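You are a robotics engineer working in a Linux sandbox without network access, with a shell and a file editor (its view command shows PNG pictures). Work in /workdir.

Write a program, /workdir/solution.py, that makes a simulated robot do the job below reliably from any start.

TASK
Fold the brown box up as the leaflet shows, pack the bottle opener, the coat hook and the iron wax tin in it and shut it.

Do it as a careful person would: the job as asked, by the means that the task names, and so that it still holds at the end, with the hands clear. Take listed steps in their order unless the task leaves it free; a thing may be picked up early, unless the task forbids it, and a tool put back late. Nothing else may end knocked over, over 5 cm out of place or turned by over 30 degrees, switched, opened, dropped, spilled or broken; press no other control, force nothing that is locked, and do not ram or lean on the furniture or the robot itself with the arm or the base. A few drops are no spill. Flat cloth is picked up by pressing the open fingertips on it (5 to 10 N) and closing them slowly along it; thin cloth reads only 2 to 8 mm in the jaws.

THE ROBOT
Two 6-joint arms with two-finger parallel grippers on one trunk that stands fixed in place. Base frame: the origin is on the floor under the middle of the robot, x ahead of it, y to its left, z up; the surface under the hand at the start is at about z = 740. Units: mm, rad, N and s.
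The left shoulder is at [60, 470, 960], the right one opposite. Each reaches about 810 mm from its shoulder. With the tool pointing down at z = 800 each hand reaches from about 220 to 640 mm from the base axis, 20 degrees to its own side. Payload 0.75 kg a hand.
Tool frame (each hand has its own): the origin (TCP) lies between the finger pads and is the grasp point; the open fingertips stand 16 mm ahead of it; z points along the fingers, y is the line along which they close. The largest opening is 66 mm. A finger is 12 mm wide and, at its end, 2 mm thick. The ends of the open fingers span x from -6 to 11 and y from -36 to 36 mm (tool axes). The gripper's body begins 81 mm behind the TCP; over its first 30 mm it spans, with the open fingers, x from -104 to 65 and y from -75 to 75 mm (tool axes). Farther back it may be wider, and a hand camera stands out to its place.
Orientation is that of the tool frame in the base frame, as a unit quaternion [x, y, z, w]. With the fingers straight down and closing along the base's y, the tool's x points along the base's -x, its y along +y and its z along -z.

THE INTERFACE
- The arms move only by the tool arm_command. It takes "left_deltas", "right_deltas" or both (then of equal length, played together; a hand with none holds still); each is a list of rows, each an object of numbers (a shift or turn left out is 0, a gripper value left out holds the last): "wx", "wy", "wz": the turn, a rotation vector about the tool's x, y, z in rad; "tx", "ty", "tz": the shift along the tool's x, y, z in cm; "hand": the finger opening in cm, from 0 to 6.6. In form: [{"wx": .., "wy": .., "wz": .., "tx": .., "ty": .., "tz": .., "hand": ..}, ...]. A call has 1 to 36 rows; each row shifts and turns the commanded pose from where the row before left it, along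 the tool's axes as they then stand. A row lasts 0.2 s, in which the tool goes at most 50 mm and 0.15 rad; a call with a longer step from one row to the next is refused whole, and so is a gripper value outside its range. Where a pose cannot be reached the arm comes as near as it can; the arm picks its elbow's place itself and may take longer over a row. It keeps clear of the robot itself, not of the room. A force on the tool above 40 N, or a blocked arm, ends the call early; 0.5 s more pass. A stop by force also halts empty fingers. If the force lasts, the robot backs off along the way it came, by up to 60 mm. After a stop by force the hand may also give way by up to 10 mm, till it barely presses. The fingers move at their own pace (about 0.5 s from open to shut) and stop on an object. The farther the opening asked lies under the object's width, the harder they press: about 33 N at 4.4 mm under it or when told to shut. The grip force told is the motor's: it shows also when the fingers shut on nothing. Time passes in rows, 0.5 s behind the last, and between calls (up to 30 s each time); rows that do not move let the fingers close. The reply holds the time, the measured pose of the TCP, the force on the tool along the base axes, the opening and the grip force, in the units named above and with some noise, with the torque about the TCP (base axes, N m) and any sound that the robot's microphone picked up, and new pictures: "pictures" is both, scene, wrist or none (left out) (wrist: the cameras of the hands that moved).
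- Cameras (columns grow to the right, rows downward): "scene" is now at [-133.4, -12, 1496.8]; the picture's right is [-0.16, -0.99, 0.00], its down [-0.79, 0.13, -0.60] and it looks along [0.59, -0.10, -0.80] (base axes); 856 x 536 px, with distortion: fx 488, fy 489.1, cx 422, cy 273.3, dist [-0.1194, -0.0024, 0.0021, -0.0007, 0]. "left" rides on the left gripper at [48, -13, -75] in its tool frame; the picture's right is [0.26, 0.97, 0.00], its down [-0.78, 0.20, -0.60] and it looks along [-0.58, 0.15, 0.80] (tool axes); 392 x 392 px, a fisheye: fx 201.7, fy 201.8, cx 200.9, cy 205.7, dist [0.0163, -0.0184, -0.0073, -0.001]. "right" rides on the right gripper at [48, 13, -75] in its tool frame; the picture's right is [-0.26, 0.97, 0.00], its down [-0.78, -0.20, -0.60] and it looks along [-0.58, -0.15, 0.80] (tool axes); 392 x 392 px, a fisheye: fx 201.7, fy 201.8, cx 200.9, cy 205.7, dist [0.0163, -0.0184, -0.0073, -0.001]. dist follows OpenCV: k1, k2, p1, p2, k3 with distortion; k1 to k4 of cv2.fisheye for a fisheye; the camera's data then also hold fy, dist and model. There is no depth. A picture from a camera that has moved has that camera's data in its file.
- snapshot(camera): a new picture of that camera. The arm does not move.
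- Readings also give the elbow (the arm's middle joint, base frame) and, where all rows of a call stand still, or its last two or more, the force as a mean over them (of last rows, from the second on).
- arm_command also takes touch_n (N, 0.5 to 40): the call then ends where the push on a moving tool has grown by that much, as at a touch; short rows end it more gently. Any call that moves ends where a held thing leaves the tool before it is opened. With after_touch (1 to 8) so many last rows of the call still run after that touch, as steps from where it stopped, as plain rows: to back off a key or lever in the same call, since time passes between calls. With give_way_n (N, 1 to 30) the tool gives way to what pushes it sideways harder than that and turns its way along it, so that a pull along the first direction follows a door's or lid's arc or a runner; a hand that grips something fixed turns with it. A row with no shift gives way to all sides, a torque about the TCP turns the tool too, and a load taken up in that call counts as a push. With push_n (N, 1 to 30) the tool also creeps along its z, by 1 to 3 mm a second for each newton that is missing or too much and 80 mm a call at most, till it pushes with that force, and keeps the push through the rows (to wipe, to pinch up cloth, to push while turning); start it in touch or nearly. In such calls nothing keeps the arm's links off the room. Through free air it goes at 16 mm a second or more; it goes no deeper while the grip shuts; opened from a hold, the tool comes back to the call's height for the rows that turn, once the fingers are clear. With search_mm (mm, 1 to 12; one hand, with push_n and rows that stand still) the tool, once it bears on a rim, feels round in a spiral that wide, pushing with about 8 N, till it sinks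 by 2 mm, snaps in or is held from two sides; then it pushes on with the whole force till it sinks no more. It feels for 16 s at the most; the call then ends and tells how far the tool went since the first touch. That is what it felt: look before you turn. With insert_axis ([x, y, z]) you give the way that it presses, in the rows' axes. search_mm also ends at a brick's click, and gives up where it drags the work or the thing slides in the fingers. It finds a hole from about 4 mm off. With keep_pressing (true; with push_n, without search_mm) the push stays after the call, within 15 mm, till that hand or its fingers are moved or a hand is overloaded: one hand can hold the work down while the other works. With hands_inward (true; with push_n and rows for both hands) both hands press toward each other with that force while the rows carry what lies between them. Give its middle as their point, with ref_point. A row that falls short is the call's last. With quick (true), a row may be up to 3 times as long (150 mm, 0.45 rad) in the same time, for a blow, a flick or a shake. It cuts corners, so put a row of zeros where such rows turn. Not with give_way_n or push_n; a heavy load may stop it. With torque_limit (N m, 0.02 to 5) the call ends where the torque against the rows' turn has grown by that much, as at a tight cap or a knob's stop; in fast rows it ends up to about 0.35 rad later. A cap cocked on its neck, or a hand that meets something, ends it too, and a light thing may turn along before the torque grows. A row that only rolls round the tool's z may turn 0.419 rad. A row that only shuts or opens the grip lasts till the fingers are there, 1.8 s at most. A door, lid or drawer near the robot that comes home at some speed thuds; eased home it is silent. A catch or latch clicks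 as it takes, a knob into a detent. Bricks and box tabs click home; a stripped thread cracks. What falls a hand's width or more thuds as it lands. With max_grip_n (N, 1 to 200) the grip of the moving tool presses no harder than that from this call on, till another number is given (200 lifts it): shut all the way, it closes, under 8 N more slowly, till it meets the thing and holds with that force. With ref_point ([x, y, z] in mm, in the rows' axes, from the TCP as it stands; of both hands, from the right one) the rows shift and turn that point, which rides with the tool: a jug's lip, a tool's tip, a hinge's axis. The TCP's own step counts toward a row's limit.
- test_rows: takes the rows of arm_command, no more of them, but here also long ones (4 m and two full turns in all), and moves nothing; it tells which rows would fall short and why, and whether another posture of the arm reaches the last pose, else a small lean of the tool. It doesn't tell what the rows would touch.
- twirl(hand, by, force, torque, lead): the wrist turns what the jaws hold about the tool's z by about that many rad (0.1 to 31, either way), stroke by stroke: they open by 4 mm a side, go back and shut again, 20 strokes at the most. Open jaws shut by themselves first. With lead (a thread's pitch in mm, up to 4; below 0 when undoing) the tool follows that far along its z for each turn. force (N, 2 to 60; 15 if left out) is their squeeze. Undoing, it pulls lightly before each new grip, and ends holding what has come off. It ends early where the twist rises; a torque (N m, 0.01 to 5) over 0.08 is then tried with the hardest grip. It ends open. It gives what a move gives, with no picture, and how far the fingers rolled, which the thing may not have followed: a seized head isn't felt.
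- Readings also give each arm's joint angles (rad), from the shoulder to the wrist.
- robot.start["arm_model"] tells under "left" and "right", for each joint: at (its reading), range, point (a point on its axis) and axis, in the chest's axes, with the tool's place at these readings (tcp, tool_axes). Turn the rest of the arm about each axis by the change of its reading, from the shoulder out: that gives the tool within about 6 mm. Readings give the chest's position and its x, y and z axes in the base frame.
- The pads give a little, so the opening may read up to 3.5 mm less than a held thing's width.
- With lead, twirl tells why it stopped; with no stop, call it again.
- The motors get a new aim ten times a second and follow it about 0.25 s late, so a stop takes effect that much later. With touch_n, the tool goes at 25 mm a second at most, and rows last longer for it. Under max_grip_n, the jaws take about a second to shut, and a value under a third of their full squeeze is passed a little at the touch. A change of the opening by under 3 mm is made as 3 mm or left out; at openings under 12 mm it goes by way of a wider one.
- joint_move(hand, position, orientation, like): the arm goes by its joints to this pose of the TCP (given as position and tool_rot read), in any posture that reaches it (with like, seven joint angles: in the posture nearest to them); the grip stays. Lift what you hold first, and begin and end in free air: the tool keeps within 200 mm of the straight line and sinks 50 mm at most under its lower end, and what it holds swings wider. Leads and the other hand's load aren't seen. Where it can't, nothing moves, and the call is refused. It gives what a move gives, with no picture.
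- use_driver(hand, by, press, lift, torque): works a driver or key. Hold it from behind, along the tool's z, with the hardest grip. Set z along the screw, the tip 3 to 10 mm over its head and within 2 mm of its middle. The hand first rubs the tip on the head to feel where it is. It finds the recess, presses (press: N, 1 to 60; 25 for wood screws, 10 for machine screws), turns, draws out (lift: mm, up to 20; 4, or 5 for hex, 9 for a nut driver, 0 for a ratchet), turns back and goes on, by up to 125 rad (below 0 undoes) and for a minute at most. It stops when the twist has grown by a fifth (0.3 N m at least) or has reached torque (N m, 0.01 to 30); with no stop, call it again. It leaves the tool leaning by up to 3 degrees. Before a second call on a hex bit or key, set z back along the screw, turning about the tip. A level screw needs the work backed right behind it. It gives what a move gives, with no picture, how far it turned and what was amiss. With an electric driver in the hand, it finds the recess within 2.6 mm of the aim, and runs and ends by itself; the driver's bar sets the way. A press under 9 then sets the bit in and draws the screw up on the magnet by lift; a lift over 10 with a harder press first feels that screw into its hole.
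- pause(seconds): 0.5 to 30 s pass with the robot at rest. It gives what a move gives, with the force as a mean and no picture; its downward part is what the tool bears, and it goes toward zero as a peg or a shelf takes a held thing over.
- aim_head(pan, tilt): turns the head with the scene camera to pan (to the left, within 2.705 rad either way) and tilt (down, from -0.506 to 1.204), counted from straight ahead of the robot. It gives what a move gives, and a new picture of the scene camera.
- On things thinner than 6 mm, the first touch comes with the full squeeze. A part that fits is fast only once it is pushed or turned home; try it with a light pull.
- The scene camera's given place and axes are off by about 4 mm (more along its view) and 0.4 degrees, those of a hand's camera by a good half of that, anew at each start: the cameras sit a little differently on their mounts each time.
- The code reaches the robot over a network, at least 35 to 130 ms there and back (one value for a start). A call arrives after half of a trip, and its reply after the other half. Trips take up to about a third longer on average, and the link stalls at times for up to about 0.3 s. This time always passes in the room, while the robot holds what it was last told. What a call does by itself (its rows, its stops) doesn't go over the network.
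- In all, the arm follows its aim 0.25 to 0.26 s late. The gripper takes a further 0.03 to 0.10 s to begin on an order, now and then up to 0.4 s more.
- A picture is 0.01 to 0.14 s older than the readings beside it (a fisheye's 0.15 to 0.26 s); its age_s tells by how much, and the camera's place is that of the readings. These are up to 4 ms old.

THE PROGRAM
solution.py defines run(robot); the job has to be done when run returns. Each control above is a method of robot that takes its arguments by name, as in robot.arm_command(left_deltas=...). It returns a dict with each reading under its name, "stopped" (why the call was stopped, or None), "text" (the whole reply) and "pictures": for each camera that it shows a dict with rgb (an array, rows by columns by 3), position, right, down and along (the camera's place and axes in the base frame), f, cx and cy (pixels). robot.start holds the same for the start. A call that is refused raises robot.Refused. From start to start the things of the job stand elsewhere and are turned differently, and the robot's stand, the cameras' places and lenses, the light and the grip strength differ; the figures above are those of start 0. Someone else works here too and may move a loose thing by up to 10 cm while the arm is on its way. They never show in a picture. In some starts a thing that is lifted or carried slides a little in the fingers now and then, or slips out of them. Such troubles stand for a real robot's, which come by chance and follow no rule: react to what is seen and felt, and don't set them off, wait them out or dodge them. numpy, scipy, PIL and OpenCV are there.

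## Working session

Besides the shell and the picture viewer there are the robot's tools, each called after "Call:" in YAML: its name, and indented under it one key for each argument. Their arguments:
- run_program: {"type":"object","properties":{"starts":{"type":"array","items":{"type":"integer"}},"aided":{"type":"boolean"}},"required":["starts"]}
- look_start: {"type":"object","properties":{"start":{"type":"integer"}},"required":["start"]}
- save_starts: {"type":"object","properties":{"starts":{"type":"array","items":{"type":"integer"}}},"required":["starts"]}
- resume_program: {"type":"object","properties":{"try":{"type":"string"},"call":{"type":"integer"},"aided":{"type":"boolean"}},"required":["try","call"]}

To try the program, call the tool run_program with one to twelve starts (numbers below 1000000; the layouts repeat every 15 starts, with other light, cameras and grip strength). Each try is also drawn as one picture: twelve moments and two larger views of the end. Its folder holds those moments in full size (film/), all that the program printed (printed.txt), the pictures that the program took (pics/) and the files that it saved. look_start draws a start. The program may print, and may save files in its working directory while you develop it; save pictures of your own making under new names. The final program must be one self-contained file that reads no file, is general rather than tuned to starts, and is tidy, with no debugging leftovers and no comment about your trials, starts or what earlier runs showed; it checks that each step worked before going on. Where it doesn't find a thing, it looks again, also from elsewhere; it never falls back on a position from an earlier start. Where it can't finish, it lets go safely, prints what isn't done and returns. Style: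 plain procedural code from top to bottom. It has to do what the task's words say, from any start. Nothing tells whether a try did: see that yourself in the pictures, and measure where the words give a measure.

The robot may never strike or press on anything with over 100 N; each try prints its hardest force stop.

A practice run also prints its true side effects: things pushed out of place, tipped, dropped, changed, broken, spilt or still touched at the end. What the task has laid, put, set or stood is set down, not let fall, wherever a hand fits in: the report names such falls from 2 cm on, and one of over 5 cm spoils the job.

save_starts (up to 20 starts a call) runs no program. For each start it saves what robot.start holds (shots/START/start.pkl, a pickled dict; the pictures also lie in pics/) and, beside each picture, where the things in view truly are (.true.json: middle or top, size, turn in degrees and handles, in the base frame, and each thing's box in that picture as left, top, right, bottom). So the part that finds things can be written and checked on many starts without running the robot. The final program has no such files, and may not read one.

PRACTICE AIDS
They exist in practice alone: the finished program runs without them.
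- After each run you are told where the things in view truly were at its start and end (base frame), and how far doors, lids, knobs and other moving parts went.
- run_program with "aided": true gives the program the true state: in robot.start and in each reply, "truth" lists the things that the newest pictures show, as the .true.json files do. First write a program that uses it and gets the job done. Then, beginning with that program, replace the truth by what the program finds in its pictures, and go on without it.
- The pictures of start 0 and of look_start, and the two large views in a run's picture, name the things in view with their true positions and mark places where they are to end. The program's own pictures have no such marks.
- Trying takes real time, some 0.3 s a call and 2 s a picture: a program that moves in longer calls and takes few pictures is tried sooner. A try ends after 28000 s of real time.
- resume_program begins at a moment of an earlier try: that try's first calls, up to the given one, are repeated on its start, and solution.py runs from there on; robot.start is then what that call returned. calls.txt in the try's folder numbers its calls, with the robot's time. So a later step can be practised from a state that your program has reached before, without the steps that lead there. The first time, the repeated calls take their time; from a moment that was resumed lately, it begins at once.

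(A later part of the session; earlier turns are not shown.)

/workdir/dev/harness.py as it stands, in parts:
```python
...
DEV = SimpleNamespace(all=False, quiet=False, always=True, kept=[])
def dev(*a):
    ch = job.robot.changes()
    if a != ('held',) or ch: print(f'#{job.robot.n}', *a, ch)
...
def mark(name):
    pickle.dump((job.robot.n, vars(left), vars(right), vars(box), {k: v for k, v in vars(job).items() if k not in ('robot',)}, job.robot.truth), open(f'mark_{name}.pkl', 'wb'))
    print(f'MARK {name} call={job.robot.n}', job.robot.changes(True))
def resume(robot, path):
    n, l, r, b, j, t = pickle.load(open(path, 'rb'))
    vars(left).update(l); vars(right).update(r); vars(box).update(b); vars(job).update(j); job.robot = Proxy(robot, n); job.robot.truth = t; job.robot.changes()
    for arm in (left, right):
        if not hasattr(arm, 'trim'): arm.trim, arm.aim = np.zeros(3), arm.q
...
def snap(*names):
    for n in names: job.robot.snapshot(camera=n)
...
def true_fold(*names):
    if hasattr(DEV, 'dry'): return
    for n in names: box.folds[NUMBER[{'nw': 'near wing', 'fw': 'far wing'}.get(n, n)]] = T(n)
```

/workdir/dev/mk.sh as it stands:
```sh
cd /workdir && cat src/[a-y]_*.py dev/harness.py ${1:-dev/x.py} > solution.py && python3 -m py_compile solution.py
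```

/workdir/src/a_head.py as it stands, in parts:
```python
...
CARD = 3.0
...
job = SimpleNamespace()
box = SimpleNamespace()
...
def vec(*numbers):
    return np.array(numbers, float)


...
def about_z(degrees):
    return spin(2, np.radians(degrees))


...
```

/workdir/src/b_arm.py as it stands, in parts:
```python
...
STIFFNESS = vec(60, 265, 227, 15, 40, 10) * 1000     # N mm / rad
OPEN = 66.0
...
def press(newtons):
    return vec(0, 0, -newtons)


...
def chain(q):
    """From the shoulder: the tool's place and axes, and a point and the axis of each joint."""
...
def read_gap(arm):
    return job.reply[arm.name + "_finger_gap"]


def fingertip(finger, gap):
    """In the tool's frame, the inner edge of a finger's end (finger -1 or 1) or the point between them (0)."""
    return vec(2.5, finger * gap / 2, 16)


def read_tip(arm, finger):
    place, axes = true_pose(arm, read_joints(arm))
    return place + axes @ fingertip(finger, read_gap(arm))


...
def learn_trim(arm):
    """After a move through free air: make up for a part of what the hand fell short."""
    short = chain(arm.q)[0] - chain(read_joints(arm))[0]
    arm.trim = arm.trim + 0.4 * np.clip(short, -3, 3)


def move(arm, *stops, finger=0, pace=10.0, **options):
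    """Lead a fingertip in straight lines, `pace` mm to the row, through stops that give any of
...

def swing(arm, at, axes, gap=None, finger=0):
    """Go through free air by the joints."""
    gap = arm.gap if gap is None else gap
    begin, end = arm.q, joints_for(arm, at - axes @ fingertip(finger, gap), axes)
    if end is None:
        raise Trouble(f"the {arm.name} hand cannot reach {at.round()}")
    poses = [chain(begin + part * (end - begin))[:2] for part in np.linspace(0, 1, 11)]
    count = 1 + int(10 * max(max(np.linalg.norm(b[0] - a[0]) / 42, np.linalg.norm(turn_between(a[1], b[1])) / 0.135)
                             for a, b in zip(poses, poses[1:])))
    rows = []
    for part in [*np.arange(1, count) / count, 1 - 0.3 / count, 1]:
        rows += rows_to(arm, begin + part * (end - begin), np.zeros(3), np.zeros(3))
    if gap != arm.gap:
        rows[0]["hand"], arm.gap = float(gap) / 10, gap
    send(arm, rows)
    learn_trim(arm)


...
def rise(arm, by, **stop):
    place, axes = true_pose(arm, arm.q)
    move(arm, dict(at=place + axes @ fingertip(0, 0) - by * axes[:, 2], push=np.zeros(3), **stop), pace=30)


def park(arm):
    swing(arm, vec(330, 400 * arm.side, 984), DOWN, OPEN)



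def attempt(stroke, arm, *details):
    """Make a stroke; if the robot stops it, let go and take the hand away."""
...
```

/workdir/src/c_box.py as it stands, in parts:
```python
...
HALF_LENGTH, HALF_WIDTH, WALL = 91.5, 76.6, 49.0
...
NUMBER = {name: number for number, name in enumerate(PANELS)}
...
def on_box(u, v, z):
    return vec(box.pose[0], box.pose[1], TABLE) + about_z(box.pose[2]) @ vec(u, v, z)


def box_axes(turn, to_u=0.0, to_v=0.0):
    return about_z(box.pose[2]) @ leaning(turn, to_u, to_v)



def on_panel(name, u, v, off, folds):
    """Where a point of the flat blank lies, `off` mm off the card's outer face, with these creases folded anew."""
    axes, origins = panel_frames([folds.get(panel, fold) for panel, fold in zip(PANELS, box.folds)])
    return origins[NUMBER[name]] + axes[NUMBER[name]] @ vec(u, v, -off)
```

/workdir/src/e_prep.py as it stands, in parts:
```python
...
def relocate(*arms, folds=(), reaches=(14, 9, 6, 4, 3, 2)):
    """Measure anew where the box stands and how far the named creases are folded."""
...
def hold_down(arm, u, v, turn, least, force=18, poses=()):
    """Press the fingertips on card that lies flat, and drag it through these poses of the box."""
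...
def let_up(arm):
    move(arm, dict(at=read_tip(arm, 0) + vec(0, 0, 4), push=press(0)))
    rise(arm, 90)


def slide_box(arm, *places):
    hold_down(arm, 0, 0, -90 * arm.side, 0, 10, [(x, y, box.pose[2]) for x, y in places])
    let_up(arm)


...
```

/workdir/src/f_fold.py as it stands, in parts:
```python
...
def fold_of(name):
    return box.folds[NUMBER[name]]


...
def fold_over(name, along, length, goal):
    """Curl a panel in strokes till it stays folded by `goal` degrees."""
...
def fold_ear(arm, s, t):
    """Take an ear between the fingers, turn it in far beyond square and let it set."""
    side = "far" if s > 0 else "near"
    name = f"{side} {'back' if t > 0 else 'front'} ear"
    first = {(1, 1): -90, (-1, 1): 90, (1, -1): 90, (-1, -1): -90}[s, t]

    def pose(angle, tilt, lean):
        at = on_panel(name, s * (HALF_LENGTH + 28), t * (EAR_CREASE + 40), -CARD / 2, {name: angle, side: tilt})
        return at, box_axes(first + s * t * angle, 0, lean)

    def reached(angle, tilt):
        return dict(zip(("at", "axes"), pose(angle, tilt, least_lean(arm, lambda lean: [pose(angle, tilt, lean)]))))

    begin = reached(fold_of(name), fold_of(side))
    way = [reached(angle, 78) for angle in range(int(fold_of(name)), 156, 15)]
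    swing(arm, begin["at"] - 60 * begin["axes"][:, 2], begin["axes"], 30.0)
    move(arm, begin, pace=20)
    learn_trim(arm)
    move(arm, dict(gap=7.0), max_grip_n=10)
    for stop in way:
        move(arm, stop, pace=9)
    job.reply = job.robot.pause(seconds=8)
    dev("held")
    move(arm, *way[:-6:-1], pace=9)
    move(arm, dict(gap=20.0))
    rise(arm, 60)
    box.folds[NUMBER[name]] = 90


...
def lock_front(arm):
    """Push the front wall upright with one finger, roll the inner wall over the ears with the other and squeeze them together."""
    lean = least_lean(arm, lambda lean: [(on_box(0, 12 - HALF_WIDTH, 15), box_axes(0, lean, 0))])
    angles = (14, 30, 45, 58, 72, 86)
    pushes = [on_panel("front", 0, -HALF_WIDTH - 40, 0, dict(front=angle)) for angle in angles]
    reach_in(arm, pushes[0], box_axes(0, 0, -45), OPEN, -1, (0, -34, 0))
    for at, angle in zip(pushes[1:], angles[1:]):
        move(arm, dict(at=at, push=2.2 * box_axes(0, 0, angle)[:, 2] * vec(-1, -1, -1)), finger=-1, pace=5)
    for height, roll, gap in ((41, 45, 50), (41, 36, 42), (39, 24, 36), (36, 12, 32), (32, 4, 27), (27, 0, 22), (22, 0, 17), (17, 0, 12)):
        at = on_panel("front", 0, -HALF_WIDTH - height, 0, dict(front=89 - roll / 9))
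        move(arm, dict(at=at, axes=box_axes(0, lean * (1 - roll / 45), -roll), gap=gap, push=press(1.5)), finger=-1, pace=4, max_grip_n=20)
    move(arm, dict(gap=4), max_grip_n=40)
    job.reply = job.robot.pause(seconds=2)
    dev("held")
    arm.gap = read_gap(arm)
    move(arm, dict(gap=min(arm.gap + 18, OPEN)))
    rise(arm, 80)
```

```bash
cd /workdir && sed -n '/^def run/,$p' runs/030_start0/solution.py; grep -n "MARK" runs/030_start0/printed.txt runs/020_start0/printed.txt; sed -n 1,200p runs/030_start0/printed.txt | grep -n "near=\|far=" | sed -n 1,60p | cut -c1-150
```

```text
def run(robot):
    resume(robot, '/workdir/runs/020_start0/mark_placed.pkl')
    slide_box(left, [vec(395, 130, 0)]); relocate(left)
    fold_over('near', 10, 48.5, 74)
    fold_over('far', 10, 48.5, 74); mark('sides')
    hold_down(right, -45, -168, -90, 30)
    fold_ear(left, 1, -1); mark('ear1'); fold_ear(left, 1, 1)
    let_up(right); hold_down(right, 45, -168, -90, 30)
    fold_ear(left, -1, -1); fold_ear(left, -1, 1)
    let_up(right); relocate(left, right); park(right); mark('ears')
runs/030_start0/printed.txt:79:MARK sides call=229 box=366,113,0/6/0 near=81.8 fbe=-1.2 ffe=-1.0 far=80.0
runs/030_start0/printed.txt:93:MARK ear1 call=250 box=364,113,1/7/0 near=81.8 fbe=-1.2 ffe=86.3 far=73.9
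runs/030_start0/printed.txt:136:MARK ears call=316 box=365,116,1/7/0 nbe=88.2 nfe=84.6 near=77.5 fbe=88.8 ffe=86.2 far=74.7
runs/020_start0/printed.txt:50:MARK surveyed call=83 box=433,10,1/-1/0
runs/020_start0/printed.txt:59:MARK placed call=92 box=384,101,1/-1/0
runs/020_start0/printed.txt:82:MARK far call=116 box=375,102,1/1/0 far=6.5
runs/020_start0/printed.txt:125:MARK near call=160 box=390,99,1/-1/0 near=15.4 far=6.8
6: 106l [-109 10 4] e[-4 1 -0] F20 g57.4/9 near=5.1
7: 107l [-109 10 6] e[-4 1 -0] F19 g57.1/8 near=9.9
8: 108l [-108 10 9] e[-4 1 -0] F21 g56.6/6 box=388,124,0/-1/0 near=17.7
9: 109l [-106 10 15] e[-3 1 -0] F21 g55.4/8 box=388,123,0/-1/0 near=31.0
11: 111l [-112 10 18] e[-0 1 -0] F-3 g66.1/0 box=391,123,0/-1/0 near=12.0
14: 120l [-106 10 13] e[-3 1 -1] F20 g53.5/6 box=388,122,0/-2/0 near=41.0
15: 121l [-99 10 21] e[-2 1 -1] F25 g49.6/5 box=388,121,0/-2/0 near=65.6
16: 122l [-95 10 17] e[-6 1 3] F30 g49.3/9 box=389,121,0/-2/0 near=66.6
18: 124l [-111 10 23] e[-0 1 -1] F-3 g65.8/0 box=394,120,1/-2/0 near=36.9
20: 132l [-106 10 1] e[2 1 0] F16 g51.0/6 box=390,120,0/-2/0 near=38.4
21: 133l [-96 10 12] e[-1 1 -2] F16 g40.6/0 box=390,120,0/-3/0 near=75.4
22: 134l [-87 10 17] e[-4 1 -1] F27 g38.4/0 near=95.1
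23: 135l [-83 10 13] e[-4 1 -0] F25 g27.2/0 near=109.9
24: 136l [-79 10 9] e[-4 1 -0] F27 g16.8/0 near=122.3
25: 137l [-75 10 6] e[-4 0 1] F25 g9.2/11 box=392,119,0/-3/0 nbe=-7.0 nfe=-7.0 near=138.4
26:#138 held box=393,119,0/-3/0 nbe=-12.9 nfe=-12.9 near=140.7
27: 139l [-103 10 23] e[24 -1 -12] F5 g21.3/0 box=397,118,0/-3/0 nbe=0.1 nfe=-0.2 near=116.7 stopped in row 2 (left hand): the force on the tool passe
29: 140l [-79 9 11] e[1 -2 6] F-3 g33.6/1 box=407,116,0/-2/0 near=95.0
30: 141l [-12 5 86] e[3 -1 8] F1 g33.3/0 box=417,114,1/-1/0 near=83.1
34: 150l [110 10 4] e[2 0 0] F7 g60.8/6 far=6.0
35: 151l [110 10 6] e[1 0 0] F7 g60.5/6 box=418,115,0/0/0 far=10.5
36: 152l [110 10 9] e[-6 2 -3] F4 g34.2/0 box=423,114,0/0/0 far=0.1
41: 164l [109 10 4] e[2 -1 0] F8 g58.2/6 box=414,116,0/1/0 far=5.3
42: 165l [109 10 6] e[2 0 0] F5 g58.0/5 far=9.7
43: 166l [108 10 9] e[1 1 -0] F7 g57.1/8 box=413,117,0/1/0 far=16.8
44: 167l [106 10 15] e[-5 2 -4] F6 g40.6/0 far=1.3
49: 178l [110 10 4] e[3 1 0] F6 g59.4/7 far=7.0
50: 179l [110 10 6] e[3 1 -0] F6 g59.1/7 box=412,117,0/1/0 far=11.3
51: 180l [109 10 9] e[2 2 -0] F7 g57.7/7 box=411,117,0/2/0 far=19.3
52: 181l [106 10 15] e[1 3 -0] F6 g55.4/6 box=409,116,0/3/0 far=32.0
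53: 183l [112 10 18] e[-0 -1 1] F-4 g65.5/0 box=406,116,0/3/0 far=12.6
55: 191l [113 10 1] e[1 0 -0] F19 g58.0/9 box=410,116,0/3/0 near=82.3
56: 192l [107 10 14] e[0 2 -1] F6 g51.5/5 box=405,115,0/4/0 far=40.4
57: 193l [99 10 21] e[1 4 -1] F15 g44.8/4 box=398,114,0/6/0 far=58.2
59: 196l [110 10 23] e[-0 1 -2] F-3 g66.1/0 box=393,114,0/6/0 far=30.9
62: 205l [100 10 13] e[-1 2 -2] F6 g45.4/4 box=392,114,0/6/0 far=63.9
63: 206l [91 10 18] e[1 4 -2] F17 g39.5/0 box=385,114,0/7/0 far=82.4
64: 207l [85 10 13] e[7 4 3] F18 g35.8/4 far=85.9
65: 208l [84 10 12] e[5 4 1] F3 g27.4/0 far=98.5 stopped in row 1 (left hand): the held thing left the tool; the commanded pose is now the measured on
67: 209l [89 14 14] e[4 0 4] F0 g39.5/0 box=381,114,0/7/0 far=75.7
68: 210l [22 14 88] e[1 -5 11] F-2 g39.5/0 box=370,113,0/6/0 far=50.1
70: 218l [110 10 1] e[-8 -2 -0] F23 g40.3/6 box=374,112,0/6/0 far=51.4
71: 219l [95 10 10] e[1 1 -1] F6 g36.4/0 box=371,113,0/7/0 far=79.0
72: 220l [90 10 15] e[2 2 0] F21 g35.3/0 far=97.6
73: 221l [86 10 12] e[1 2 0] F18 g24.4/0 far=111.3
74: 222l [82 10 8] e[1 1 -0] F18 g12.6/0 far=125.0
75: 223l [79 10 5] e[4 1 2] F19 g8.4/7 fbe=-0.8 ffe=-0.8 far=134.7
76:#224 held box=370,113,0/7/0 fbe=-2.5 ffe=-2.5 far=135.6
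77: 225l [107 10 23] e[1 -0 0] F-3 g65.5/0 box=366,113,0/6/0 fbe=-1.2 ffe=-1.0 far=80.0
79:MARK sides call=229 box=366,113,0/6/0 near=81.8 fbe=-1.2 ffe=-1.0 far=80.0
82: 238l [78 -108 33] e[3 1 -0] F-3 g7.8/1 ffe=22.4 far=82.4
83: 239l [70 -102 35] e[2 -0 0] F1 g7.8/0 box=364,113,1/7/0 front=-0.8 ffe=34.8 far=85.4
85: 241l [60 -84 37] e[1 -2 0] F-2 g7.8/0 ffe=65.7 far=84.5
86: 242l [58 -73 37] e[0 -2 1] F-2 g7.8/0 ffe=81.4 far=83.1
88: 244l [63 -53 36] e[-1 -2 1] F-2 g7.8/0 ffe=112.6 far=81.9
89: 245l [70 -45 35] e[-0 -2 2] F-2 g7.8/0 ffe=129.1 far=80.3
90: 246l [78 -39 33] e[-2 -2 -0] F2 g7.8/1 ffe=144.0 far=79.2
92: 248l [58 -73 37] e[0 -0 0] F1 g7.8/0 ffe=86.5 far=73.9
93:MARK ear1 call=250 box=364,113,1/7/0 near=81.8 fbe=-1.2 ffe=86.3 far=73.9
94: 253l [96 113 29] e[-0 1 -1] F1 g8.1/0 fbe=3.2 far=75.1
```

```bash
cd /workdir && python3 - <<'E'
s=open('src/f_fold.py').read()
s=s.replace("way = [reached(angle, 78) for angle in range(int(fold_of(name)), 156, 15)]","way = [reached(angle, 87) for angle in np.linspace(fold_of(name), 118, 9)]")
s=s.replace("    for stop in way:\n        move(arm, stop, pace=9)\n","    move(arm, *way, pace=9)\n")
s=s.replace("move(arm, *way[:-6:-1], pace=9)","move(arm, *way[:-5:-1], pace=9)").replace("box.folds[NUMBER[name]] = 90","box.folds[NUMBER[name]] = 70")
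a=s.index("    for height, roll, gap in ((41, 45, 50)")
s=s[:a]+'''    # The inner finger's way round the inner crease, as (v, height), and the height of the outer one.
    for v, height, outer in ((-42, 78, 41), (-41, 60, 41), (-42, 46, 38), (-48, 34, 31), (-55, 24, 24), (-62, 17, 17), (-67, 13, 13)):
        span = vec(v + HALF_WIDTH + 2.5, height - outer)
        roll = np.degrees(np.arctan2(span[1], span[0]))
        stop = dict(at=on_box(0, v - span[0] / 2, (height + outer) / 2), axes=box_axes(0, lean * (1 - roll / 45), -roll))
        bear(arm, {**stop, "gap": (arm.gap + np.linalg.norm(span)) / 2}, 16, max_grip_n=20)
        move(arm, dict(gap=np.linalg.norm(span)))
    move(arm, dict(gap=4), max_grip_n=40)
    job.reply = job.robot.pause(seconds=2)
    dev("held")
    arm.gap = read_gap(arm)
    move(arm, dict(push=press(0)), dict(gap=min(arm.gap + 18, OPEN)))
    rise(arm, 80)
'''
open('src/f_fold.py','w').write(s)
s=open('src/b_arm.py').read()
s=s.replace('''def swing(''','''def bear(arm, stop, most, **options):
    """Move to a stop against what resists, pushing with up to `most` N to get there."""
    move(arm, stop, pace=4, **options)
    for _ in range(3):
        short = stop["at"] - read_tip(arm, 0)
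        if np.linalg.norm(short) < 2:
            break
        place, axes, points, joint_axes = chain(arm.q)
        levers = np.cross(joint_axes, place + axes @ fingertip(0, 0) - points)
        push = arm.push + 0.8 * np.linalg.solve(levers.T / STIFFNESS @ levers, short)
        move(arm, dict(push=push * min(1, most / np.linalg.norm(push))))


def swing(''')
open('src/b_arm.py','w').write(s)
s=open('src/e_prep.py').read()
s+='''
def carry_box(x, y):
    """Take the box by its near side, and slide it till it stands square at this place."""
    def grip(fold):
        return dict(at=on_panel("near", -HALF_LENGTH - 26, 0, -CARD / 2, dict(near=fold)), axes=box_axes(-90))

    begin = grip(fold_of("near"))
    swing(left, begin["at"] + vec(0, 0, 75), begin["axes"], 30.0)
    move(left, begin, pace=20)
    learn_trim(left)
    move(left, dict(gap=0.0), max_grip_n=15)
    box.pose = vec(x, y, 0)
    move(left, grip(90), pace=12)
    move(left, dict(gap=24.0))
    rise(left, 75)
'''
open('src/e_prep.py','w').write(s)
E
cat > dev/x.py <<'E'
def run(robot):
    resume(robot, '/workdir/runs/020_start0/mark_placed.pkl')
    slide_box(left, (392, 190)); relocate(left)
    fold_over('near', 10, 48.5, 74)
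    carry_box(365, 215); relocate(left)
    fold_over('far', 10, 48.5, 74); carry_box(372, 115); relocate(left); mark('sides')
    hold_down(right, -45, -168, -90, 30)
    fold_ear(left, 1, -1); fold_ear(left, 1, 1)
    let_up(right); hold_down(right, 45, -168, -90, 30)
    fold_ear(left, -1, -1); fold_ear(left, -1, 1)
    let_up(right); park(right); carry_box(365, 160); relocate(left); mark('ears')
    for k in range(6):
        total = fold_of('top') + fold_of('inner')
        if total > 78: break
        attempt(curl, left, 'inner', 5, 6.8 + min(60 - 52 * np.cos(np.radians(max(total - 8, 0))), 22), int(total > 5) + int(total > 24))
        snap('scene'); true_fold('top', 'inner')
        if hasattr(DEV, 'dry'): box.folds[NUMBER['top']] = box.folds[NUMBER['inner']] = (6, 17, 45)[k]
        relocate(left)
    mark('inner')
    attempt(curl, left, 'front', 5, 9, 0)
    snap('scene'); true_fold('top', 'inner', 'front'); relocate(left); mark('lifted')
    carry_box(368, 100); relocate(left)
    hold_down(left, 0, 42, 90, 30); mark('held')
    DEV.all = True
    lock_front(right)
    let_up(left); snap('scene', 'left', 'right'); mark('front')
E
sh dev/mk.sh && python3 dev/dry.py
```

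```text
left curl:715 rail~stand=23
left curl:718 rail~stand=24
left curl:720 rail~stand=24
left fold_ear:771 eye~other.eye=29
left fold_ear:771 d405~other.eye=12 d405~other.wrist=20 d405~other.rail=23
left fold_ear:774 d405~other.eye=26
left fold_ear:775 d405~other.eye=26
right bear:268 rail~other.eye=30
right lock_front:803 rail~other.eye=30
right bear:268 rail~other.eye=19
right lock_front:803 rail~other.eye=19
right bear:268 rail~other.eye=22
right lock_front:803 rail~other.eye=22
right bear:268 rail~other.eye=25
right lock_front:803 rail~other.eye=25
right lock_front:804 rail~other.eye=25
right lock_front:808 rail~other.eye=25
dry ok 253 calls
```

Call:
resume_program:
  try: "020_start0"
  call: 92
  aided: true

```text
start 0: the program ran to its end; ended at 832 s after 381 calls; force stops 1, the hardest at 40 N; side effects: none; picture: runs/045_start0/film.png
truly, at the start (base frame, mm): brown box middle [433.0, 10.0, 741.0], turned -1.0 degrees; bottle opener middle [263.0, -197.0, 748.0], turned 95.0 degrees; brown box inside top [433.0, 11.0, 743.0], turned -1.0 degrees; coat hook middle [492.0, -203.0, 749.0], turned 150.0 degrees; iron wax tin middle [345.0, -226.0, 749.0], turned 75.0 degrees; brown box left side middle [317.0, 11.0, 741.0], turned to 0.0 degrees (shut 90.0, open 0.0); brown box left front ear middle [316.0, -92.0, 741.0], turned to -0.0 degrees (shut 90.0, open 0.0); brown box left back ear middle [318.0, 111.0, 741.0], turned to 0.0 degrees (shut 90.0, open 0.0); brown box front wall middle [432.0, -92.0, 741.0], turned to -0.0 degrees (shut 90.0, open 0.0); brown box back wall middle [434.0, 111.0, 741.0], turned to -0.0 degrees (shut 90.0, open 0.0); brown box wall top middle [431.0, -120.0, 741.0], turned to -0.0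 degrees (shut 90.0, open 0.0); brown box inner wall middle [431.0, -147.0, 741.0], turned to -0.0 degrees (shut 90.0, open 0.0); brown box right side middle [549.0, 8.0, 741.0], turned to 0.0 degrees (shut 90.0, open 0.0); brown box left lid wing middle [329.0, 211.0, 741.0], turned to 0.0 degrees (shut 90.0, open 0.0); brown box right front ear middle [548.0, -94.0, 741.0], turned to -0.0 degrees (shut 90.0, open 0.0); brown box lid middle [435.0, 207.0, 741.0], turned to 0.0 degrees (shut 90.0, open 0.0)
truly, at the end (base frame, mm): brown box middle [367.0, 99.0, 741.0], turned 0.0 degrees; bottle opener middle [263.0, -197.0, 748.0], turned 95.0 degrees; brown box inside top [367.0, 101.0, 743.0], turned 0.0 degrees; coat hook middle [492.0, -203.0, 749.0], turned 150.0 degrees; iron wax tin middle [345.0, -226.0, 749.0], turned 75.0 degrees; brown box inner wall middle [367.0, 18.0, 792.0], turned to 35.1 degrees (shut 90.0, open 0.0); brown box wall top middle [367.0, -7.0, 782.0], turned to 76.1 degrees (shut 90.0, open 0.0); brown box front wall middle [367.0, 7.0, 760.0], turned to 50.1 degrees (shut 90.0, open 0.0); brown box left back ear middle [299.0, 183.0, 768.0], turned to 67.4 degrees (shut 90.0, open 0.0); brown box back wall middle [367.0, 200.0, 742.0], turned to 0.2 degrees (shut 90.0, open 0.0); brown box right back ear middle [435.0, 183.0, 768.0], turned to 66.3 degrees (shut 90.0, open 0.0); brown box left front ear middle [303.0, 22.0, 768.0], turned to 83.5 degrees (shut 90.0, open 0.0); brown box right front ear middle [431.0, 23.0, 768.0], turned to 83.5 degrees (shut 90.0, open 0.0); brown box lid middle [367.0, 296.0, 742.0], turned to -0.2 degrees (shut 90.0, open 0.0); brown box left side middle [274.0, 99.0, 766.0], turned to 85.6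 degrees (shut 90.0, open 0.0); brown box right side middle [460.0, 99.0, 766.0], turned to 85.6 degrees (shut 90.0, open 0.0)
truly, parts that move: brown box left side turns from 90 (shut) to 0 (open) degrees: 0 at the start, 0 to 144 on the way, 85.6 at the end; brown box left front ear turns from 90 (shut) to 0 (open) degrees: -0 at the start, -21.7 to 113.5 on the way, 83.5 at the end; brown box left back ear turns from 90 (shut) to 0 (open) degrees: 0 at the start, -21.6 to 116.8 on the way, 67.4 at the end; brown box front wall turns from 90 (shut) to 0 (open) degrees: -0 at the start, -0.2 to 88.7 on the way, 50.1 at the end; brown box back wall turns from 90 (shut) to 0 (open) degrees: -0 at the start, -0.1 to 0.3 on the way, 0.2 at the end; brown box wall top turns from 90 (shut) to 0 (open) degrees: -0 at the start, -0.1 to 132.5 on the way, 76.1 at the end; brown box inner wall turns from 90 (shut) to 0 (open) degrees: -0 at the start, -0 to 65.3 on the way, 35.1 at the end; brown box right side turns from 90 (shut) to 0 (open) degrees: 0 at the start, 0 to 143.6 on the way, 85.6 at the end
[1 -1 -2] F-5 g66.1/1 front=50.3 nfe=74.4 near=73.7 ffe=73.4 top=75.4
 432r [0 -67 62] e[1 -1 -1] F3 g65.8/2 front=65.6 nfe=81.8 near=73.0 ffe=82.3 top=67.1
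 433r [0 -58 65] e[1 -1 0] F3 g65.8/2 front=78.6 inner=10.6 nfe=95.1 ffe=95.6 top=61.1
 434r [0 -61 59] e[1 1 2] F4 g60.2/1 front=80.2 nfe=96.5 near=73.7 ffe=96.9 top=60.1
 435r [0 -61 59] e[1 1 1] F3 g60.2/1 nfe=95.8 ffe=96.2
 436r [0 -61 60] e[1 -1 -1] F2 g59.9/1 front=76.8 nfe=91.1 ffe=91.4
 437r [0 -61 60] e[0 -3 -4] F2 g52.6/0 nfe=92.0 near=75.7 ffe=92.2 far=75.6 top=63.1
 438r [0 -60 50] e[0 2 3] F4 g47.6/1 front=83.1 inner=13.3 nfe=101.8 near=79.7 ffe=101.9 far=79.7 top=67.9
 439r [0 -60 50] e[0 2 3] F5 g47.6/1 
 440r [0 -60 50] e[0 2 3] F5 g47.6/1 
 441r [0 -60 50] e[1 2 2] F6 g47.6/1 front=82.3 top=69.8
 442r [0 -60 50] e[0 1 1] F6 g43.1/2 front=83.4 near=81.5 far=81.5 top=70.6
 443r [-0 -61 42] e[-0 0 0] F5 g40.3/2 front=80.4 inner=18.1 nfe=89.0 near=89.9 ffe=89.0 far=89.9 top=90.2
 444r [-0 -61 42] e[0 -0 0] F5 g38.9/5 inner=20.2 top=89.2
 445r [0 -64 33] e[0 3 7] F10 g37.2/10 front=81.8 inner=33.5 top=83.2
 446r [0 -64 33] e[0 3 6] F13 g36.7/7 inner=37.3 top=81.8
 447r [0 -64 33] e[0 3 4] F13 g35.8/4 front=83.3 inner=42.6 top=80.4
 448r [0 -64 33] e[-3 0 -11] F4 g34.4/1 front=88.4 inner=47.0 top=97.8
 449r [0 -64 33] e[-4 1 -11] F4 g31.9/1 inner=48.2
 450r [-0 -67 24] e[-7 2 -11] F4 g28.3/2 inner=61.2
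 451r [-0 -67 24] e[-6 2 -10] F-0 g28.8/3 
 452r [-0 -67 24] e[-7 2 -9] F-4 g28.8/4 
 453r [-0 -67 24] e[-7 0 -7] F-4 g29.1/4 box=366,100,0/0/0 top=97.1
 454r [-0 -67 24] e[-7 1 -6] F-3 g24.9/3 box=367,100,0/0/0
 455r [-0 -71 17] e[-6 4 8] F-3 g21.6/3 inner=62.4
 456r [-0 -71 17] e[-5 4 8] F1 g21.3/2 
 457r [-0 -71 17] e[-3 4 7] F1 g21.6/3 
 458r [-0 -71 17] e[-0 4 6] F3 g21.3/2 
 459r [-0 -71 17] e[-0 5 6] F1 g19.0/18 
 460r [0 -73 13] e[0 7 10] F7 g19.0/18 
 461r [0 -73 13] e[0 7 10] F10 g19.0/17 
 462r [0 -73 13] e[0 7 10] F11 g19.0/17 
 463r [0 -73 13] e[0 7 10] F11 g18.8/20 inner=63.1 top=96.3
 464r [0 -73 13] e[0 7 10] F11 g18.8/20 box=367,99,0/0/0
 465r [0 -73 13] e[0 7 10] F11 g18.5/33 inner=63.9
#466 held inner=65.3 top=94.8
 467r [0 -73 13] e[-1 5 11] F0 g36.1/1 inner=51.6 top=96.3
 468r [0 -73 93] e[-1 2 1] F-2 g35.8/0 front=50.1 inner=35.1 nfe=83.5 near=85.6 ffe=83.5 far=85.6 top=76.1
 469l [-1 41 9] e[1 -3 2] F-3 g4.2/0 
 470l [-1 86 87] e[1 0 -0] F-2 g4.2/0 
MARK front call=473 box=367,99,0/0/0 front=50.1 inner=35.1 nbe=67.4 nfe=83.5 near=85.6 fbe=66.3 ffe=83.5 far=85.6 top=76.1
```

```bash
cd /workdir && head -175 runs/045_start0/printed.txt | cut -c1-170 | grep -v "^#.*seen" | awk 'NR<=175' | sed 's/box=[^ ]*//' | grep "=\|STOP\|level" | cut -c1-130
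```

```text
#109 level -2.5 0.7135075336701675 
 112l [-109 10 8] e[0 2 -1] F22 g58.0/6  near=14.3
 113l [-107 10 13] e[1 1 -1] F25 g56.8/8  near=25.5
 114l [-105 10 17] e[2 2 -1] F26 g55.7/8  near=37.0
 115l [-100 10 22] e[2 1 -1] F30 g53.5/6  near=52.4
 117l [-111 10 23] e[1 -1 -0] F-3 g66.1/0  near=24.8
 128l [-105 10 14] e[1 0 -3] F20 g47.3/9 near=53.1
 129l [-95 10 20] e[-4 0 -2] F30 g42.0/5 near=77.9
 131l [-109 10 24] e[1 -1 0] F-3 g65.8/0  near=43.4
 141l [-102 10 2] e[8 1 -0] F14 g44.8/5  near=53.9
 142l [-90 10 11] e[1 1 -2] F22 g38.4/0 near=83.6
 143l [-84 10 16] e[-1 1 -1] F31 g36.4/0  near=102.3
 144l [-80 10 12] e[-0 1 -1] F30 g24.1/0 near=117.3
 145l [-75 10 8] e[-1 1 -0] F31 g14.3/0 near=134.3
 146l [-72 10 6] e[-4 1 3] F7 g10.9/5  nbe=-4.3 nfe=-4.2 near=136.4 stopped in row 2 (left hand): the force on the tool passed its
#146 STOPPED 
 147l [-76 11 9] e[1 -2 2] F1 g22.7/0  nbe=-1.0 nfe=-1.0 near=117.4
 148l [-10 6 84] e[3 -2 9] F0 g23.0/0  near=73.4
 159l [-88 10 10] e[-2 1 -1] F26 g37.5/0 near=85.3
 160l [-83 10 16] e[-1 0 -1] F30 g36.1/0  near=102.8
 161l [-79 10 12] e[0 -0 -1] F30 g23.5/0  near=118.0
 162l [-75 10 8] e[-0 -0 -0] F28 g13.7/2 nbe=-3.2 nfe=-3.2 near=136.2
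 163l [-72 10 6] e[-1 -1 2] F33 g12.6/9  nbe=-9.8 nfe=-9.8 near=139.9
#164 held  nbe=-21.6 nfe=-21.7 near=144.0
 165l [-100 10 23] e[-0 -1 1] F-3 g65.5/0  nbe=-7.0 nfe=-7.0 near=85.2
 172l [-93 0 27] e[-0 0 -2] F1 g2.2/18  near=89.6
 174l [-92 0 28] e[-1 1 0] F-2 g24.4/0  near=85.3
#185 level -4.0 0.30033850946199436 
 188l [107 10 8] e[-1 1 -1] F10 g52.4/7  far=13.7
 189l [105 10 12] e[-2 1 -1] F11 g51.2/8  far=23.9
 190l [102 10 16] e[-1 1 -1] F11 g49.3/6 far=33.4
 191l [98 10 20] e[1 1 -1] F20 g46.5/6  far=45.4
 193l [111 10 23] e[1 1 -1] F2 g65.5/0  far=20.2
 204l [105 10 14] e[-3 1 -1] F9 g52.1/5  far=53.2
 205l [97 10 22] e[-2 0 -2] F21 g45.4/4 far=81.0
 207l [109 10 24] e[1 -0 -1] F2 g66.1/0  far=45.2
 218l [97 10 14] e[-7 -0 -4] F10 g40.6/0 far=83.7
 219l [84 10 17] e[1 0 -1] F21 g38.6/0 far=102.1
 220l [80 10 13] e[0 -0 -1] F22 g27.2/0  near=84.6 far=115.7
 221l [76 10 9] e[1 -0 0] F23 g17.9/0 far=128.0
 222l [73 10 6] e[3 -0 3] F23 g13.7/8 fbe=-5.6 ffe=-5.6 far=137.8
 223l [72 10 6] e[3 -0 3] F23 g12.9/8 fbe=-10.1 ffe=-10.1 far=139.6
#224 held  fbe=-20.6 ffe=-20.7 far=143.6
 225l [100 10 23] e[0 1 -1] F1 g65.8/0  fbe=-6.8 ffe=-6.9 far=84.9
 232l [-93 0 27] e[-1 0 -2] F2 g2.2/17  near=89.7
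 234l [-92 -0 28] e[1 -0 -1] F2 g24.4/0  near=85.3
MARK sides call=238  nbe=-7.0 nfe=-7.0 near=85.3 fbe=-6.8 ffe=-6.9 far=84.8
 244l [93 -113 29] e[1 -2 -2] F1 g8.1/0 ffe=-0.2
 245l [58 -55 31] e[0 -2 1] F-3 g8.1/0 ffe=109.7 far=87.8
#246 held ffe=110.8 far=86.3
 247l [55 -84 31] e[0 0 -1] F1 g8.1/0 ffe=70.8 far=84.0
 248l [55 -84 31] e[0 0 -1] F1 g20.2/0 ffe=64.8
 252l [93 113 29] e[-1 1 -1] F0 g9.0/0 fbe=2.4
 253l [58 55 31] e[-0 1 -0] F1 g8.1/1 fbe=113.6 far=87.7
#254 held fbe=115.0
 255l [55 84 31] e[0 -0 -0] F-2 g7.8/0 fbe=73.2 far=84.8
 256l [55 84 31] e[-0 0 -0] F-2 g19.6/0 fbe=67.3
 265l [-93 -113 29] e[-1 2 -2] F1 g8.1/0 nfe=-5.2
 266l [-58 -55 31] e[0 -1 0] F-0 g8.1/0 nfe=112.4 near=86.4
#267 held nfe=113.5
 268l [-55 -84 31] e[0 1 -1] F1 g8.1/1 nfe=70.1 near=83.6
 269l [-55 -84 31] e[-0 -1 -1] F2 g19.9/0 nfe=66.4
 273l [-93 113 29] e[-0 -1 -1] F1 g7.8/0 nbe=-2.0
 274l [-58 55 31] e[-0 1 -0] F2 g7.8/1 nbe=115.1 near=86.3
#275 held nbe=116.8
 276l [-55 84 31] e[1 -1 -1] F-2 g7.6/0 nbe=72.8 near=84.3
 277l [-55 84 31] e[1 -0 -0] F-2 g20.2/0 nbe=68.4
 284l [-93 -0 27] e[0 0 -1] F2 g2.2/18  near=89.2
 286l [-92 0 27] e[-0 1 0] F-3 g24.1/0 near=85.8
MARK ears call=290  nbe=68.3 nfe=66.3 near=85.8 fbe=67.2 ffe=64.7 far=84.7
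#297 level -2.5 0.49314407700865104 
 300l [5 -147 8] e[-0 1 -1] F10 g58.8/6  inner=7.0 top=7.6
 301l [5 -145 13] e[-1 3 -1] F10 g57.1/6  inner=12.5 top=13.0
 302l [5 -142 17] e[-1 3 -1] F11 g54.3/6  inner=14.4 top=21.3
 303l [5 -137 22] e[-1 -0 -1] F21 g50.1/6  inner=15.7 top=31.1
 305l [5 -148 23] e[-1 -1 0] F1 g66.1/0  inner=1.2 top=11.4
 317l [5 -147 16] e[0 5 -2] F9 g55.7/6  inner=11.6 top=26.2
 318l [5 -137 23] e[0 0 -1] F20 g50.1/7  inner=16.9 top=41.9
 320l [5 -148 24] e[-0 -1 -0] F2 g65.8/0  inner=3.8 top=19.8
 332l [5 -145 16] e[-2 5 -3] F8 g51.5/4  inner=10.9 top=31.9
 333l [5 -134 22] e[-1 -1 -1] F21 g46.8/7  inner=18.8 top=45.9
 335l [5 -146 24] e[0 -0 0] F1 g66.1/0  inner=6.2 top=23.1
 347l [5 -143 14] e[-1 4 -2] F9 g49.3/4  inner=13.9 top=37.8
 348l [5 -132 20] e[-2 -2 -1] F20 g43.7/8  inner=21.1 top=51.5
 351l [5 -145 23] e[-0 -1 0] F1 g66.1/0  inner=8.9 top=27.3
 363l [5 -141 15] e[-2 7 -3] F6 g45.9/4  inner=15.6 nbe=67.6 fbe=66.5 top=41.7
 364l [5 -128 19] e[-2 -0 -1] F21 g40.3/5  inner=24.4 top=52.7
 365l [5 -123 14] e[-1 -5 4] F24 g40.0/10  inner=25.1
 367l [5 -142 23] e[-1 -1 -0] F1 g65.8/0  inner=11.5 ffe=64.0 top=28.4
 379l [5 -138 14] e[-1 8 -4] F10 g42.0/0  inner=22.4 nfe=65.6 top=55.2
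 380l [5 -125 17] e[-2 -0 -0] F23 g40.0/0  top=74.6
 381l [5 -121 14] e[-1 -0 -0] F24 g28.6/0 inner=24.8 top=86.9
 382l [5 -117 10] e[-1 -0 0] F23 g18.2/0 ffe=64.7 top=98.1
 383l [5 -113 6] e[-1 -2 2] F5 g12.6/2 inner=13.5 nfe=76.0 near=85.0 ffe=76.4 top=117.4 stopped in row 2 (left hand): the held thi
 386l [5 -113 6] e[-1 -2 1] F25 g8.7/1  inner=10.1 nfe=84.4 ffe=84.4 top=132.5
 388l [5 -140 23] e[1 -2 -0] F0 g66.1/0  inner=12.3 nfe=66.3 near=84.2 ffe=64.7 far=83.5 top=77.6
MARK inner call=393  inner=12.3 nbe=67.5 nfe=66.3 near=84.2 fbe=66.4 ffe=64.7 far=83.5 top=77.6
#400 level -2.5 0.7205987213941398 
 402l [5 -101 2] e[-0 2 0] F10 g58.5/7 top=87.4
 403l [5 -96 8] e[-1 1 -1] F10 g57.7/9  front=13.5 top=89.0
 404l [5 -95 13] e[-1 2 -1] F13 g56.8/6  front=24.1 nfe=67.1 near=81.9 ffe=65.6 far=81.2
 405l [5 -92 17] e[-1 2 -1] F19 g54.9/9  front=34.6 nfe=69.5 near=78.1 ffe=68.9 far=77.6
 406l [5 -87 22] e[-0 1 -1] F26 g52.9/7 front=49.4 inner=10.0 nfe=78.3 near=77.2 ffe=78.3 top=86.3
 408l [5 -98 23] e[-1 0 -4] F-0 g66.1/0  front=24.1 inner=10.8 nfe=66.3 ffe=64.7 top=78.0
MARK lifted call=413  front=24.1 inner=10.8 nbe=67.5 nfe=66.3 near=77.2 fbe=66.4 ffe=64.7 far=77.2 top=78.0
 416l [-93 0 27] e[-0 -0 -1] F1 g2.5/17  front=13.6 nfe=67.5 near=86.8
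 417l [-92 0 28] e[-0 1 -0] F2 g2.2/16  front=12.4
 418l [-91 0 28] e[-0 0 -0] F1 g24.1/0  front=18.1 near=85.0
MARK held call=425  front=18.1 inner=10.8 nbe=67.5 nfe=67.8 near=85.0 fbe=66.4 ffe=64.6 far=77.2 top=77.8
 428r [-0 -92 33] e[1 1 -0] F2 g65.5/0 inner=11.7 nfe=66.4
 429r [-0 -89 44] e[0 2 1] F-5 g65.8/1 front=32.6 nfe=69.1 near=78.8 ffe=65.4 far=76.0
 430r [0 -83 52] e[0 1 -1] F-5 g65.8/2 front=41.3 nfe=71.5 near=76.1 ffe=68.4 far=72.8
 431r [-0 -76 58] e[1 -1 -2] F-5 g66.1/1 front=50.3 nfe=74.4 near=73.7 ffe=73.4 top=75.4
 432r [0 -67 62] e[1 -1 -1] F3 g65.8/2 front=65.6 nfe=81.8 near=73.0 ffe=82.3 top=67.1
 433r [0 -58 65] e[1 -1 0] F3 g65.8/2 front=78.6 inner=10.6 nfe=95.1 ffe=95.6 top=61.1
```

```bash
cd /workdir && python3 - <<'E'
s=open('src/f_fold.py').read()
a=s.index("    # The inner finger's way round")
s=s[:a]+'''    # The inner finger's way round the inner crease, as (v, height), the height of the outer one and the press.
    for v, height, outer, force in ((-42, 78, 41, 0), (-42, 62, 39, 1), (-42, 50, 26, 4), (-43, 41, 18, 5), (-47, 32, 15, 5), (-53, 22, 13, 3),
                                    (-60, 16, 13, 0), (-67, 15, 13, 0)):
        span = vec(v + HALF_WIDTH + 2.5, height - outer)
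        roll = np.degrees(np.arctan2(span[1], span[0]))
        move(arm, dict(at=on_box(0, -HALF_WIDTH - 2.5, outer), axes=box_axes(0, lean * (1 - roll / 45), -roll), gap=np.linalg.norm(span),
                       push=press(force) + about_z(box.pose[2]) @ vec(0, 1.5, 0) * (force > 0)), finger=-1, pace=4, max_grip_n=20)
    move(arm, dict(gap=4), max_grip_n=40)
    job.reply = job.robot.pause(seconds=2)
    dev("held")
    arm.gap = read_gap(arm)
    move(arm, dict(gap=min(arm.gap + 18, OPEN)))
    rise(arm, 80)
'''
open('src/f_fold.py','w').write(s)
s=open('src/b_arm.py').read()
a=s.index('def bear('); b=s.index('def swing(')
open('dev/bear.py','w').write(s[a:b])
open('src/b_arm.py','w').write(s[:a]+s[b:])
E
cat > dev/x.py <<'E'
def run(robot):
    resume(robot, '/workdir/runs/045_start0/mark_held.pkl')
    DEV.all = True
    lock_front(right)
    let_up(left); snap('scene', 'left', 'right'); mark('front')
E
sh dev/mk.sh && python3 dev/dry.py | tail -3
```

```text
dry ok 21 calls
```

Call:
resume_program:
  try: "045_start0"
  call: 425
  aided: true

```text
start 0: the program ran to its end; ended at 820 s after 34 calls; force stops 1, the hardest at 40 N; side effects: none; picture: runs/046_start0/film.png
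truly, at the start (base frame, mm): brown box middle [433.0, 10.0, 741.0], turned -1.0 degrees; bottle opener middle [263.0, -197.0, 748.0], turned 95.0 degrees; brown box inside top [433.0, 11.0, 743.0], turned -1.0 degrees; coat hook middle [492.0, -203.0, 749.0], turned 150.0 degrees; iron wax tin middle [345.0, -226.0, 749.0], turned 75.0 degrees; brown box left side middle [317.0, 11.0, 741.0], turned to 0.0 degrees (shut 90.0, open 0.0); brown box left front ear middle [316.0, -92.0, 741.0], turned to -0.0 degrees (shut 90.0, open 0.0); brown box left back ear middle [318.0, 111.0, 741.0], turned to 0.0 degrees (shut 90.0, open 0.0); brown box front wall middle [432.0, -92.0, 741.0], turned to -0.0 degrees (shut 90.0, open 0.0); brown box back wall middle [434.0, 111.0, 741.0], turned to -0.0 degrees (shut 90.0, open 0.0); brown box wall top middle [431.0, -120.0, 741.0], turned to -0.0 degrees (shut 90.0, open 0.0); brown box inner wall middle [431.0, -147.0, 741.0], turned to -0.0 degrees (shut 90.0, open 0.0); brown box right side middle [549.0, 8.0, 741.0], turned to 0.0 degrees (shut 90.0, open 0.0); brown box left lid wing middle [329.0, 211.0, 741.0], turned to 0.0 degrees (shut 90.0, open 0.0); brown box right front ear middle [548.0, -94.0, 741.0], turned to -0.0 degrees (shut 90.0, open 0.0); brown box lid middle [435.0, 207.0, 741.0], turned to 0.0 degrees (shut 90.0, open 0.0)
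truly, at the end (base frame, mm): brown box middle [367.0, 99.0, 741.0], turned 0.0 degrees; bottle opener middle [263.0, -197.0, 748.0], turned 95.0 degrees; brown box inside top [367.0, 101.0, 743.0], turned 0.0 degrees; coat hook middle [492.0, -203.0, 749.0], turned 150.0 degrees; iron wax tin middle [345.0, -226.0, 749.0], turned 75.0 degrees; brown box inner wall middle [367.0, 18.0, 792.0], turned to 34.4 degrees (shut 90.0, open 0.0); brown box wall top middle [366.0, -7.0, 782.0], turned to 76.4 degrees (shut 90.0, open 0.0); brown box front wall middle [366.0, 7.0, 760.0], turned to 50.0 degrees (shut 90.0, open 0.0); brown box left back ear middle [299.0, 183.0, 768.0], turned to 67.4 degrees (shut 90.0, open 0.0); brown box back wall middle [367.0, 200.0, 742.0], turned to 0.0 degrees (shut 90.0, open 0.0); brown box right back ear middle [435.0, 183.0, 768.0], turned to 66.4 degrees (shut 90.0, open 0.0); brown box right front ear middle [431.0, 22.0, 768.0], turned to 83.3 degrees (shut 90.0, open 0.0); brown box left front ear middle [302.0, 23.0, 768.0], turned to 83.3 degrees (shut 90.0, open 0.0); brown box lid middle [367.0, 296.0, 742.0], turned to -0.1 degrees (shut 90.0, open 0.0); brown box left side middle [273.0, 100.0, 766.0], turned to 85.3 degrees (shut 90.0, open 0.0); brown box right side middle [460.0, 99.0, 766.0], turned to 85.3 degrees (shut 90.0, open 0.0)
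truly, parts that move: brown box left side turns from 90 (shut) to 0 (open) degrees: 0 at the start, 0 to 144 on the way, 85.3 at the end; brown box left front ear turns from 90 (shut) to 0 (open) degrees: -0 at the start, -21.7 to 113.5 on the way, 83.3 at the end; brown box left back ear turns from 90 (shut) to 0 (open) degrees: 0 at the start, -21.6 to 116.8 on the way, 67.4 at the end; brown box front wall turns from 90 (shut) to 0 (open) degrees: -0 at the start, -0.2 to 88.7 on the way, 50 at the end; brown box back wall turns from 90 (shut) to 0 (open) degrees: -0 at the start, -0.1 to 0.2 on the way, 0 at the end; brown box wall top turns from 90 (shut) to 0 (open) degrees: -0 at the start, -0.1 to 132.5 on the way, 76.4 at the end; brown box inner wall turns from 90 (shut) to 0 (open) degrees: -0 at the start, -0 to 64.9 on the way, 34.4 at the end; brown box right side turns from 90 (shut) to 0 (open) degrees: 0 at the start, 0 to 143.6 on the way, 85.3 at the end
F-4 g66.1/2 front=50.3 nfe=74.4 near=73.7 ffe=73.5 top=75.4
 432r [0 -67 62] e[0 -1 -1] F3 g66.1/1 front=64.4 inner=11.1 nfe=80.9 near=73.0 ffe=81.3 top=67.9
 433r [0 -58 65] e[0 -1 0] F3 g65.8/2 front=78.6 nfe=95.3 ffe=95.7 top=61.2
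 434r [0 -61 59] e[2 -3 -2] F3 g52.4/0 front=77.8 nfe=92.3 near=73.9 ffe=92.7 top=59.9
 435r [0 -61 50] e[2 1 2] F3 g44.2/2 front=83.2 inner=12.7 nfe=101.2 near=79.3 ffe=101.5 far=79.2 top=66.9
 436r [0 -61 38] e[2 0 -1] F4 g44.0/1 front=81.6 inner=15.9 nfe=89.0 near=89.0 ffe=89.0 far=89.1 top=88.7
 437r [0 -61 29] e[2 2 3] F7 g44.0/1 front=82.3 inner=22.1 near=89.9 far=89.9
 438 stop [1.1, 1.1, 2.0] [366.4, 146.0, 761.2] [371.4, 28.0, 780.6]
 438r [0 -63 24] e[1 3 1] F1 g36.4/0 box=367,100,0/0/0 front=87.8 inner=32.5 top=96.2 stopped in row 3 (right hand): the held thing left the tool; the commanded pose is now the measured one
 439 joint_move [-2.0, -1.1, 20.9] [366.7, 145.6, 760.8] [371.5, 28.3, 780.8] []
 440 joint_move [-3.7, -0.5, 21.3] [366.7, 145.6, 760.7] [371.4, 27.9, 780.2] []
 441r [0 -63 24] e[1 4 0] F4 g36.7/1 
 442 stop [-0.2, 2.4, 4.9] [366.8, 145.4, 761.1] [368.0, 28.9, 776.7]
 442r [0 -66 18] e[-1 4 2] F3 g27.2/5 front=88.5 inner=49.7 top=97.6 stopped in row 4 (right hand): the held thing left the tool; the commanded pose is now the measured one
 443 joint_move [-3.2, -2.3, 19.9] [366.9, 145.3, 760.8] [368.0, 29.0, 776.7] []
 444 joint_move [-2.3, -0.5, 20.4] [367.0, 145.3, 760.7] [368.1, 28.8, 776.5] []
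 445r [0 -66 18] e[-1 4 2] F5 g26.9/4 
 446 stop [-0.3, 1.1, 3.8] [367.1, 144.9, 761.2] [367.0, 30.5, 776.0]
 446r [0 -70 14] e[-1 6 5] F2 g24.9/2 box=367,99,0/0/0 inner=54.7 stopped in row 4 (right hand): the held thing left the tool; the commanded pose is now the measured one
 447 joint_move [-1.6, -1.6, 20.0] [367.3, 145.1, 760.7] [367.3, 30.3, 775.8] []
 448 joint_move [-0.8, -1.8, 20.1] [367.3, 145.0, 760.7] [367.1, 30.0, 775.7] []
 449r [0 -70 14] e[-0 4 4] F4 g20.4/7 box=367,100,0/0/0 inner=62.0
 450r [-0 -73 14] e[-1 8 5] F-4 g19.9/18 top=96.6
 451r [0 -73 14] e[-1 8 5] F-6 g19.6/32 inner=63.5
#452 held box=367,99,0/0/0 inner=64.9 top=95.1
 453r [0 -73 14] e[-1 4 4] F-3 g37.2/2 inner=54.5 top=96.7
 454r [-0 -86 93] e[1 0 0] F-1 g36.7/0 front=50.0 inner=34.4 nfe=83.3 near=85.3 ffe=83.3 far=85.3 top=76.4
 455l [-0 40 9] e[0 -2 -1] F-3 g4.2/0 
 456l [-0 85 87] e[1 -1 -1] F-4 g4.2/0 
MARK front call=459 box=367,99,0/0/0 front=50.0 inner=34.4 nbe=67.4 nfe=83.3 near=85.3 fbe=66.4 ffe=83.3 far=85.3 top=76.4
```

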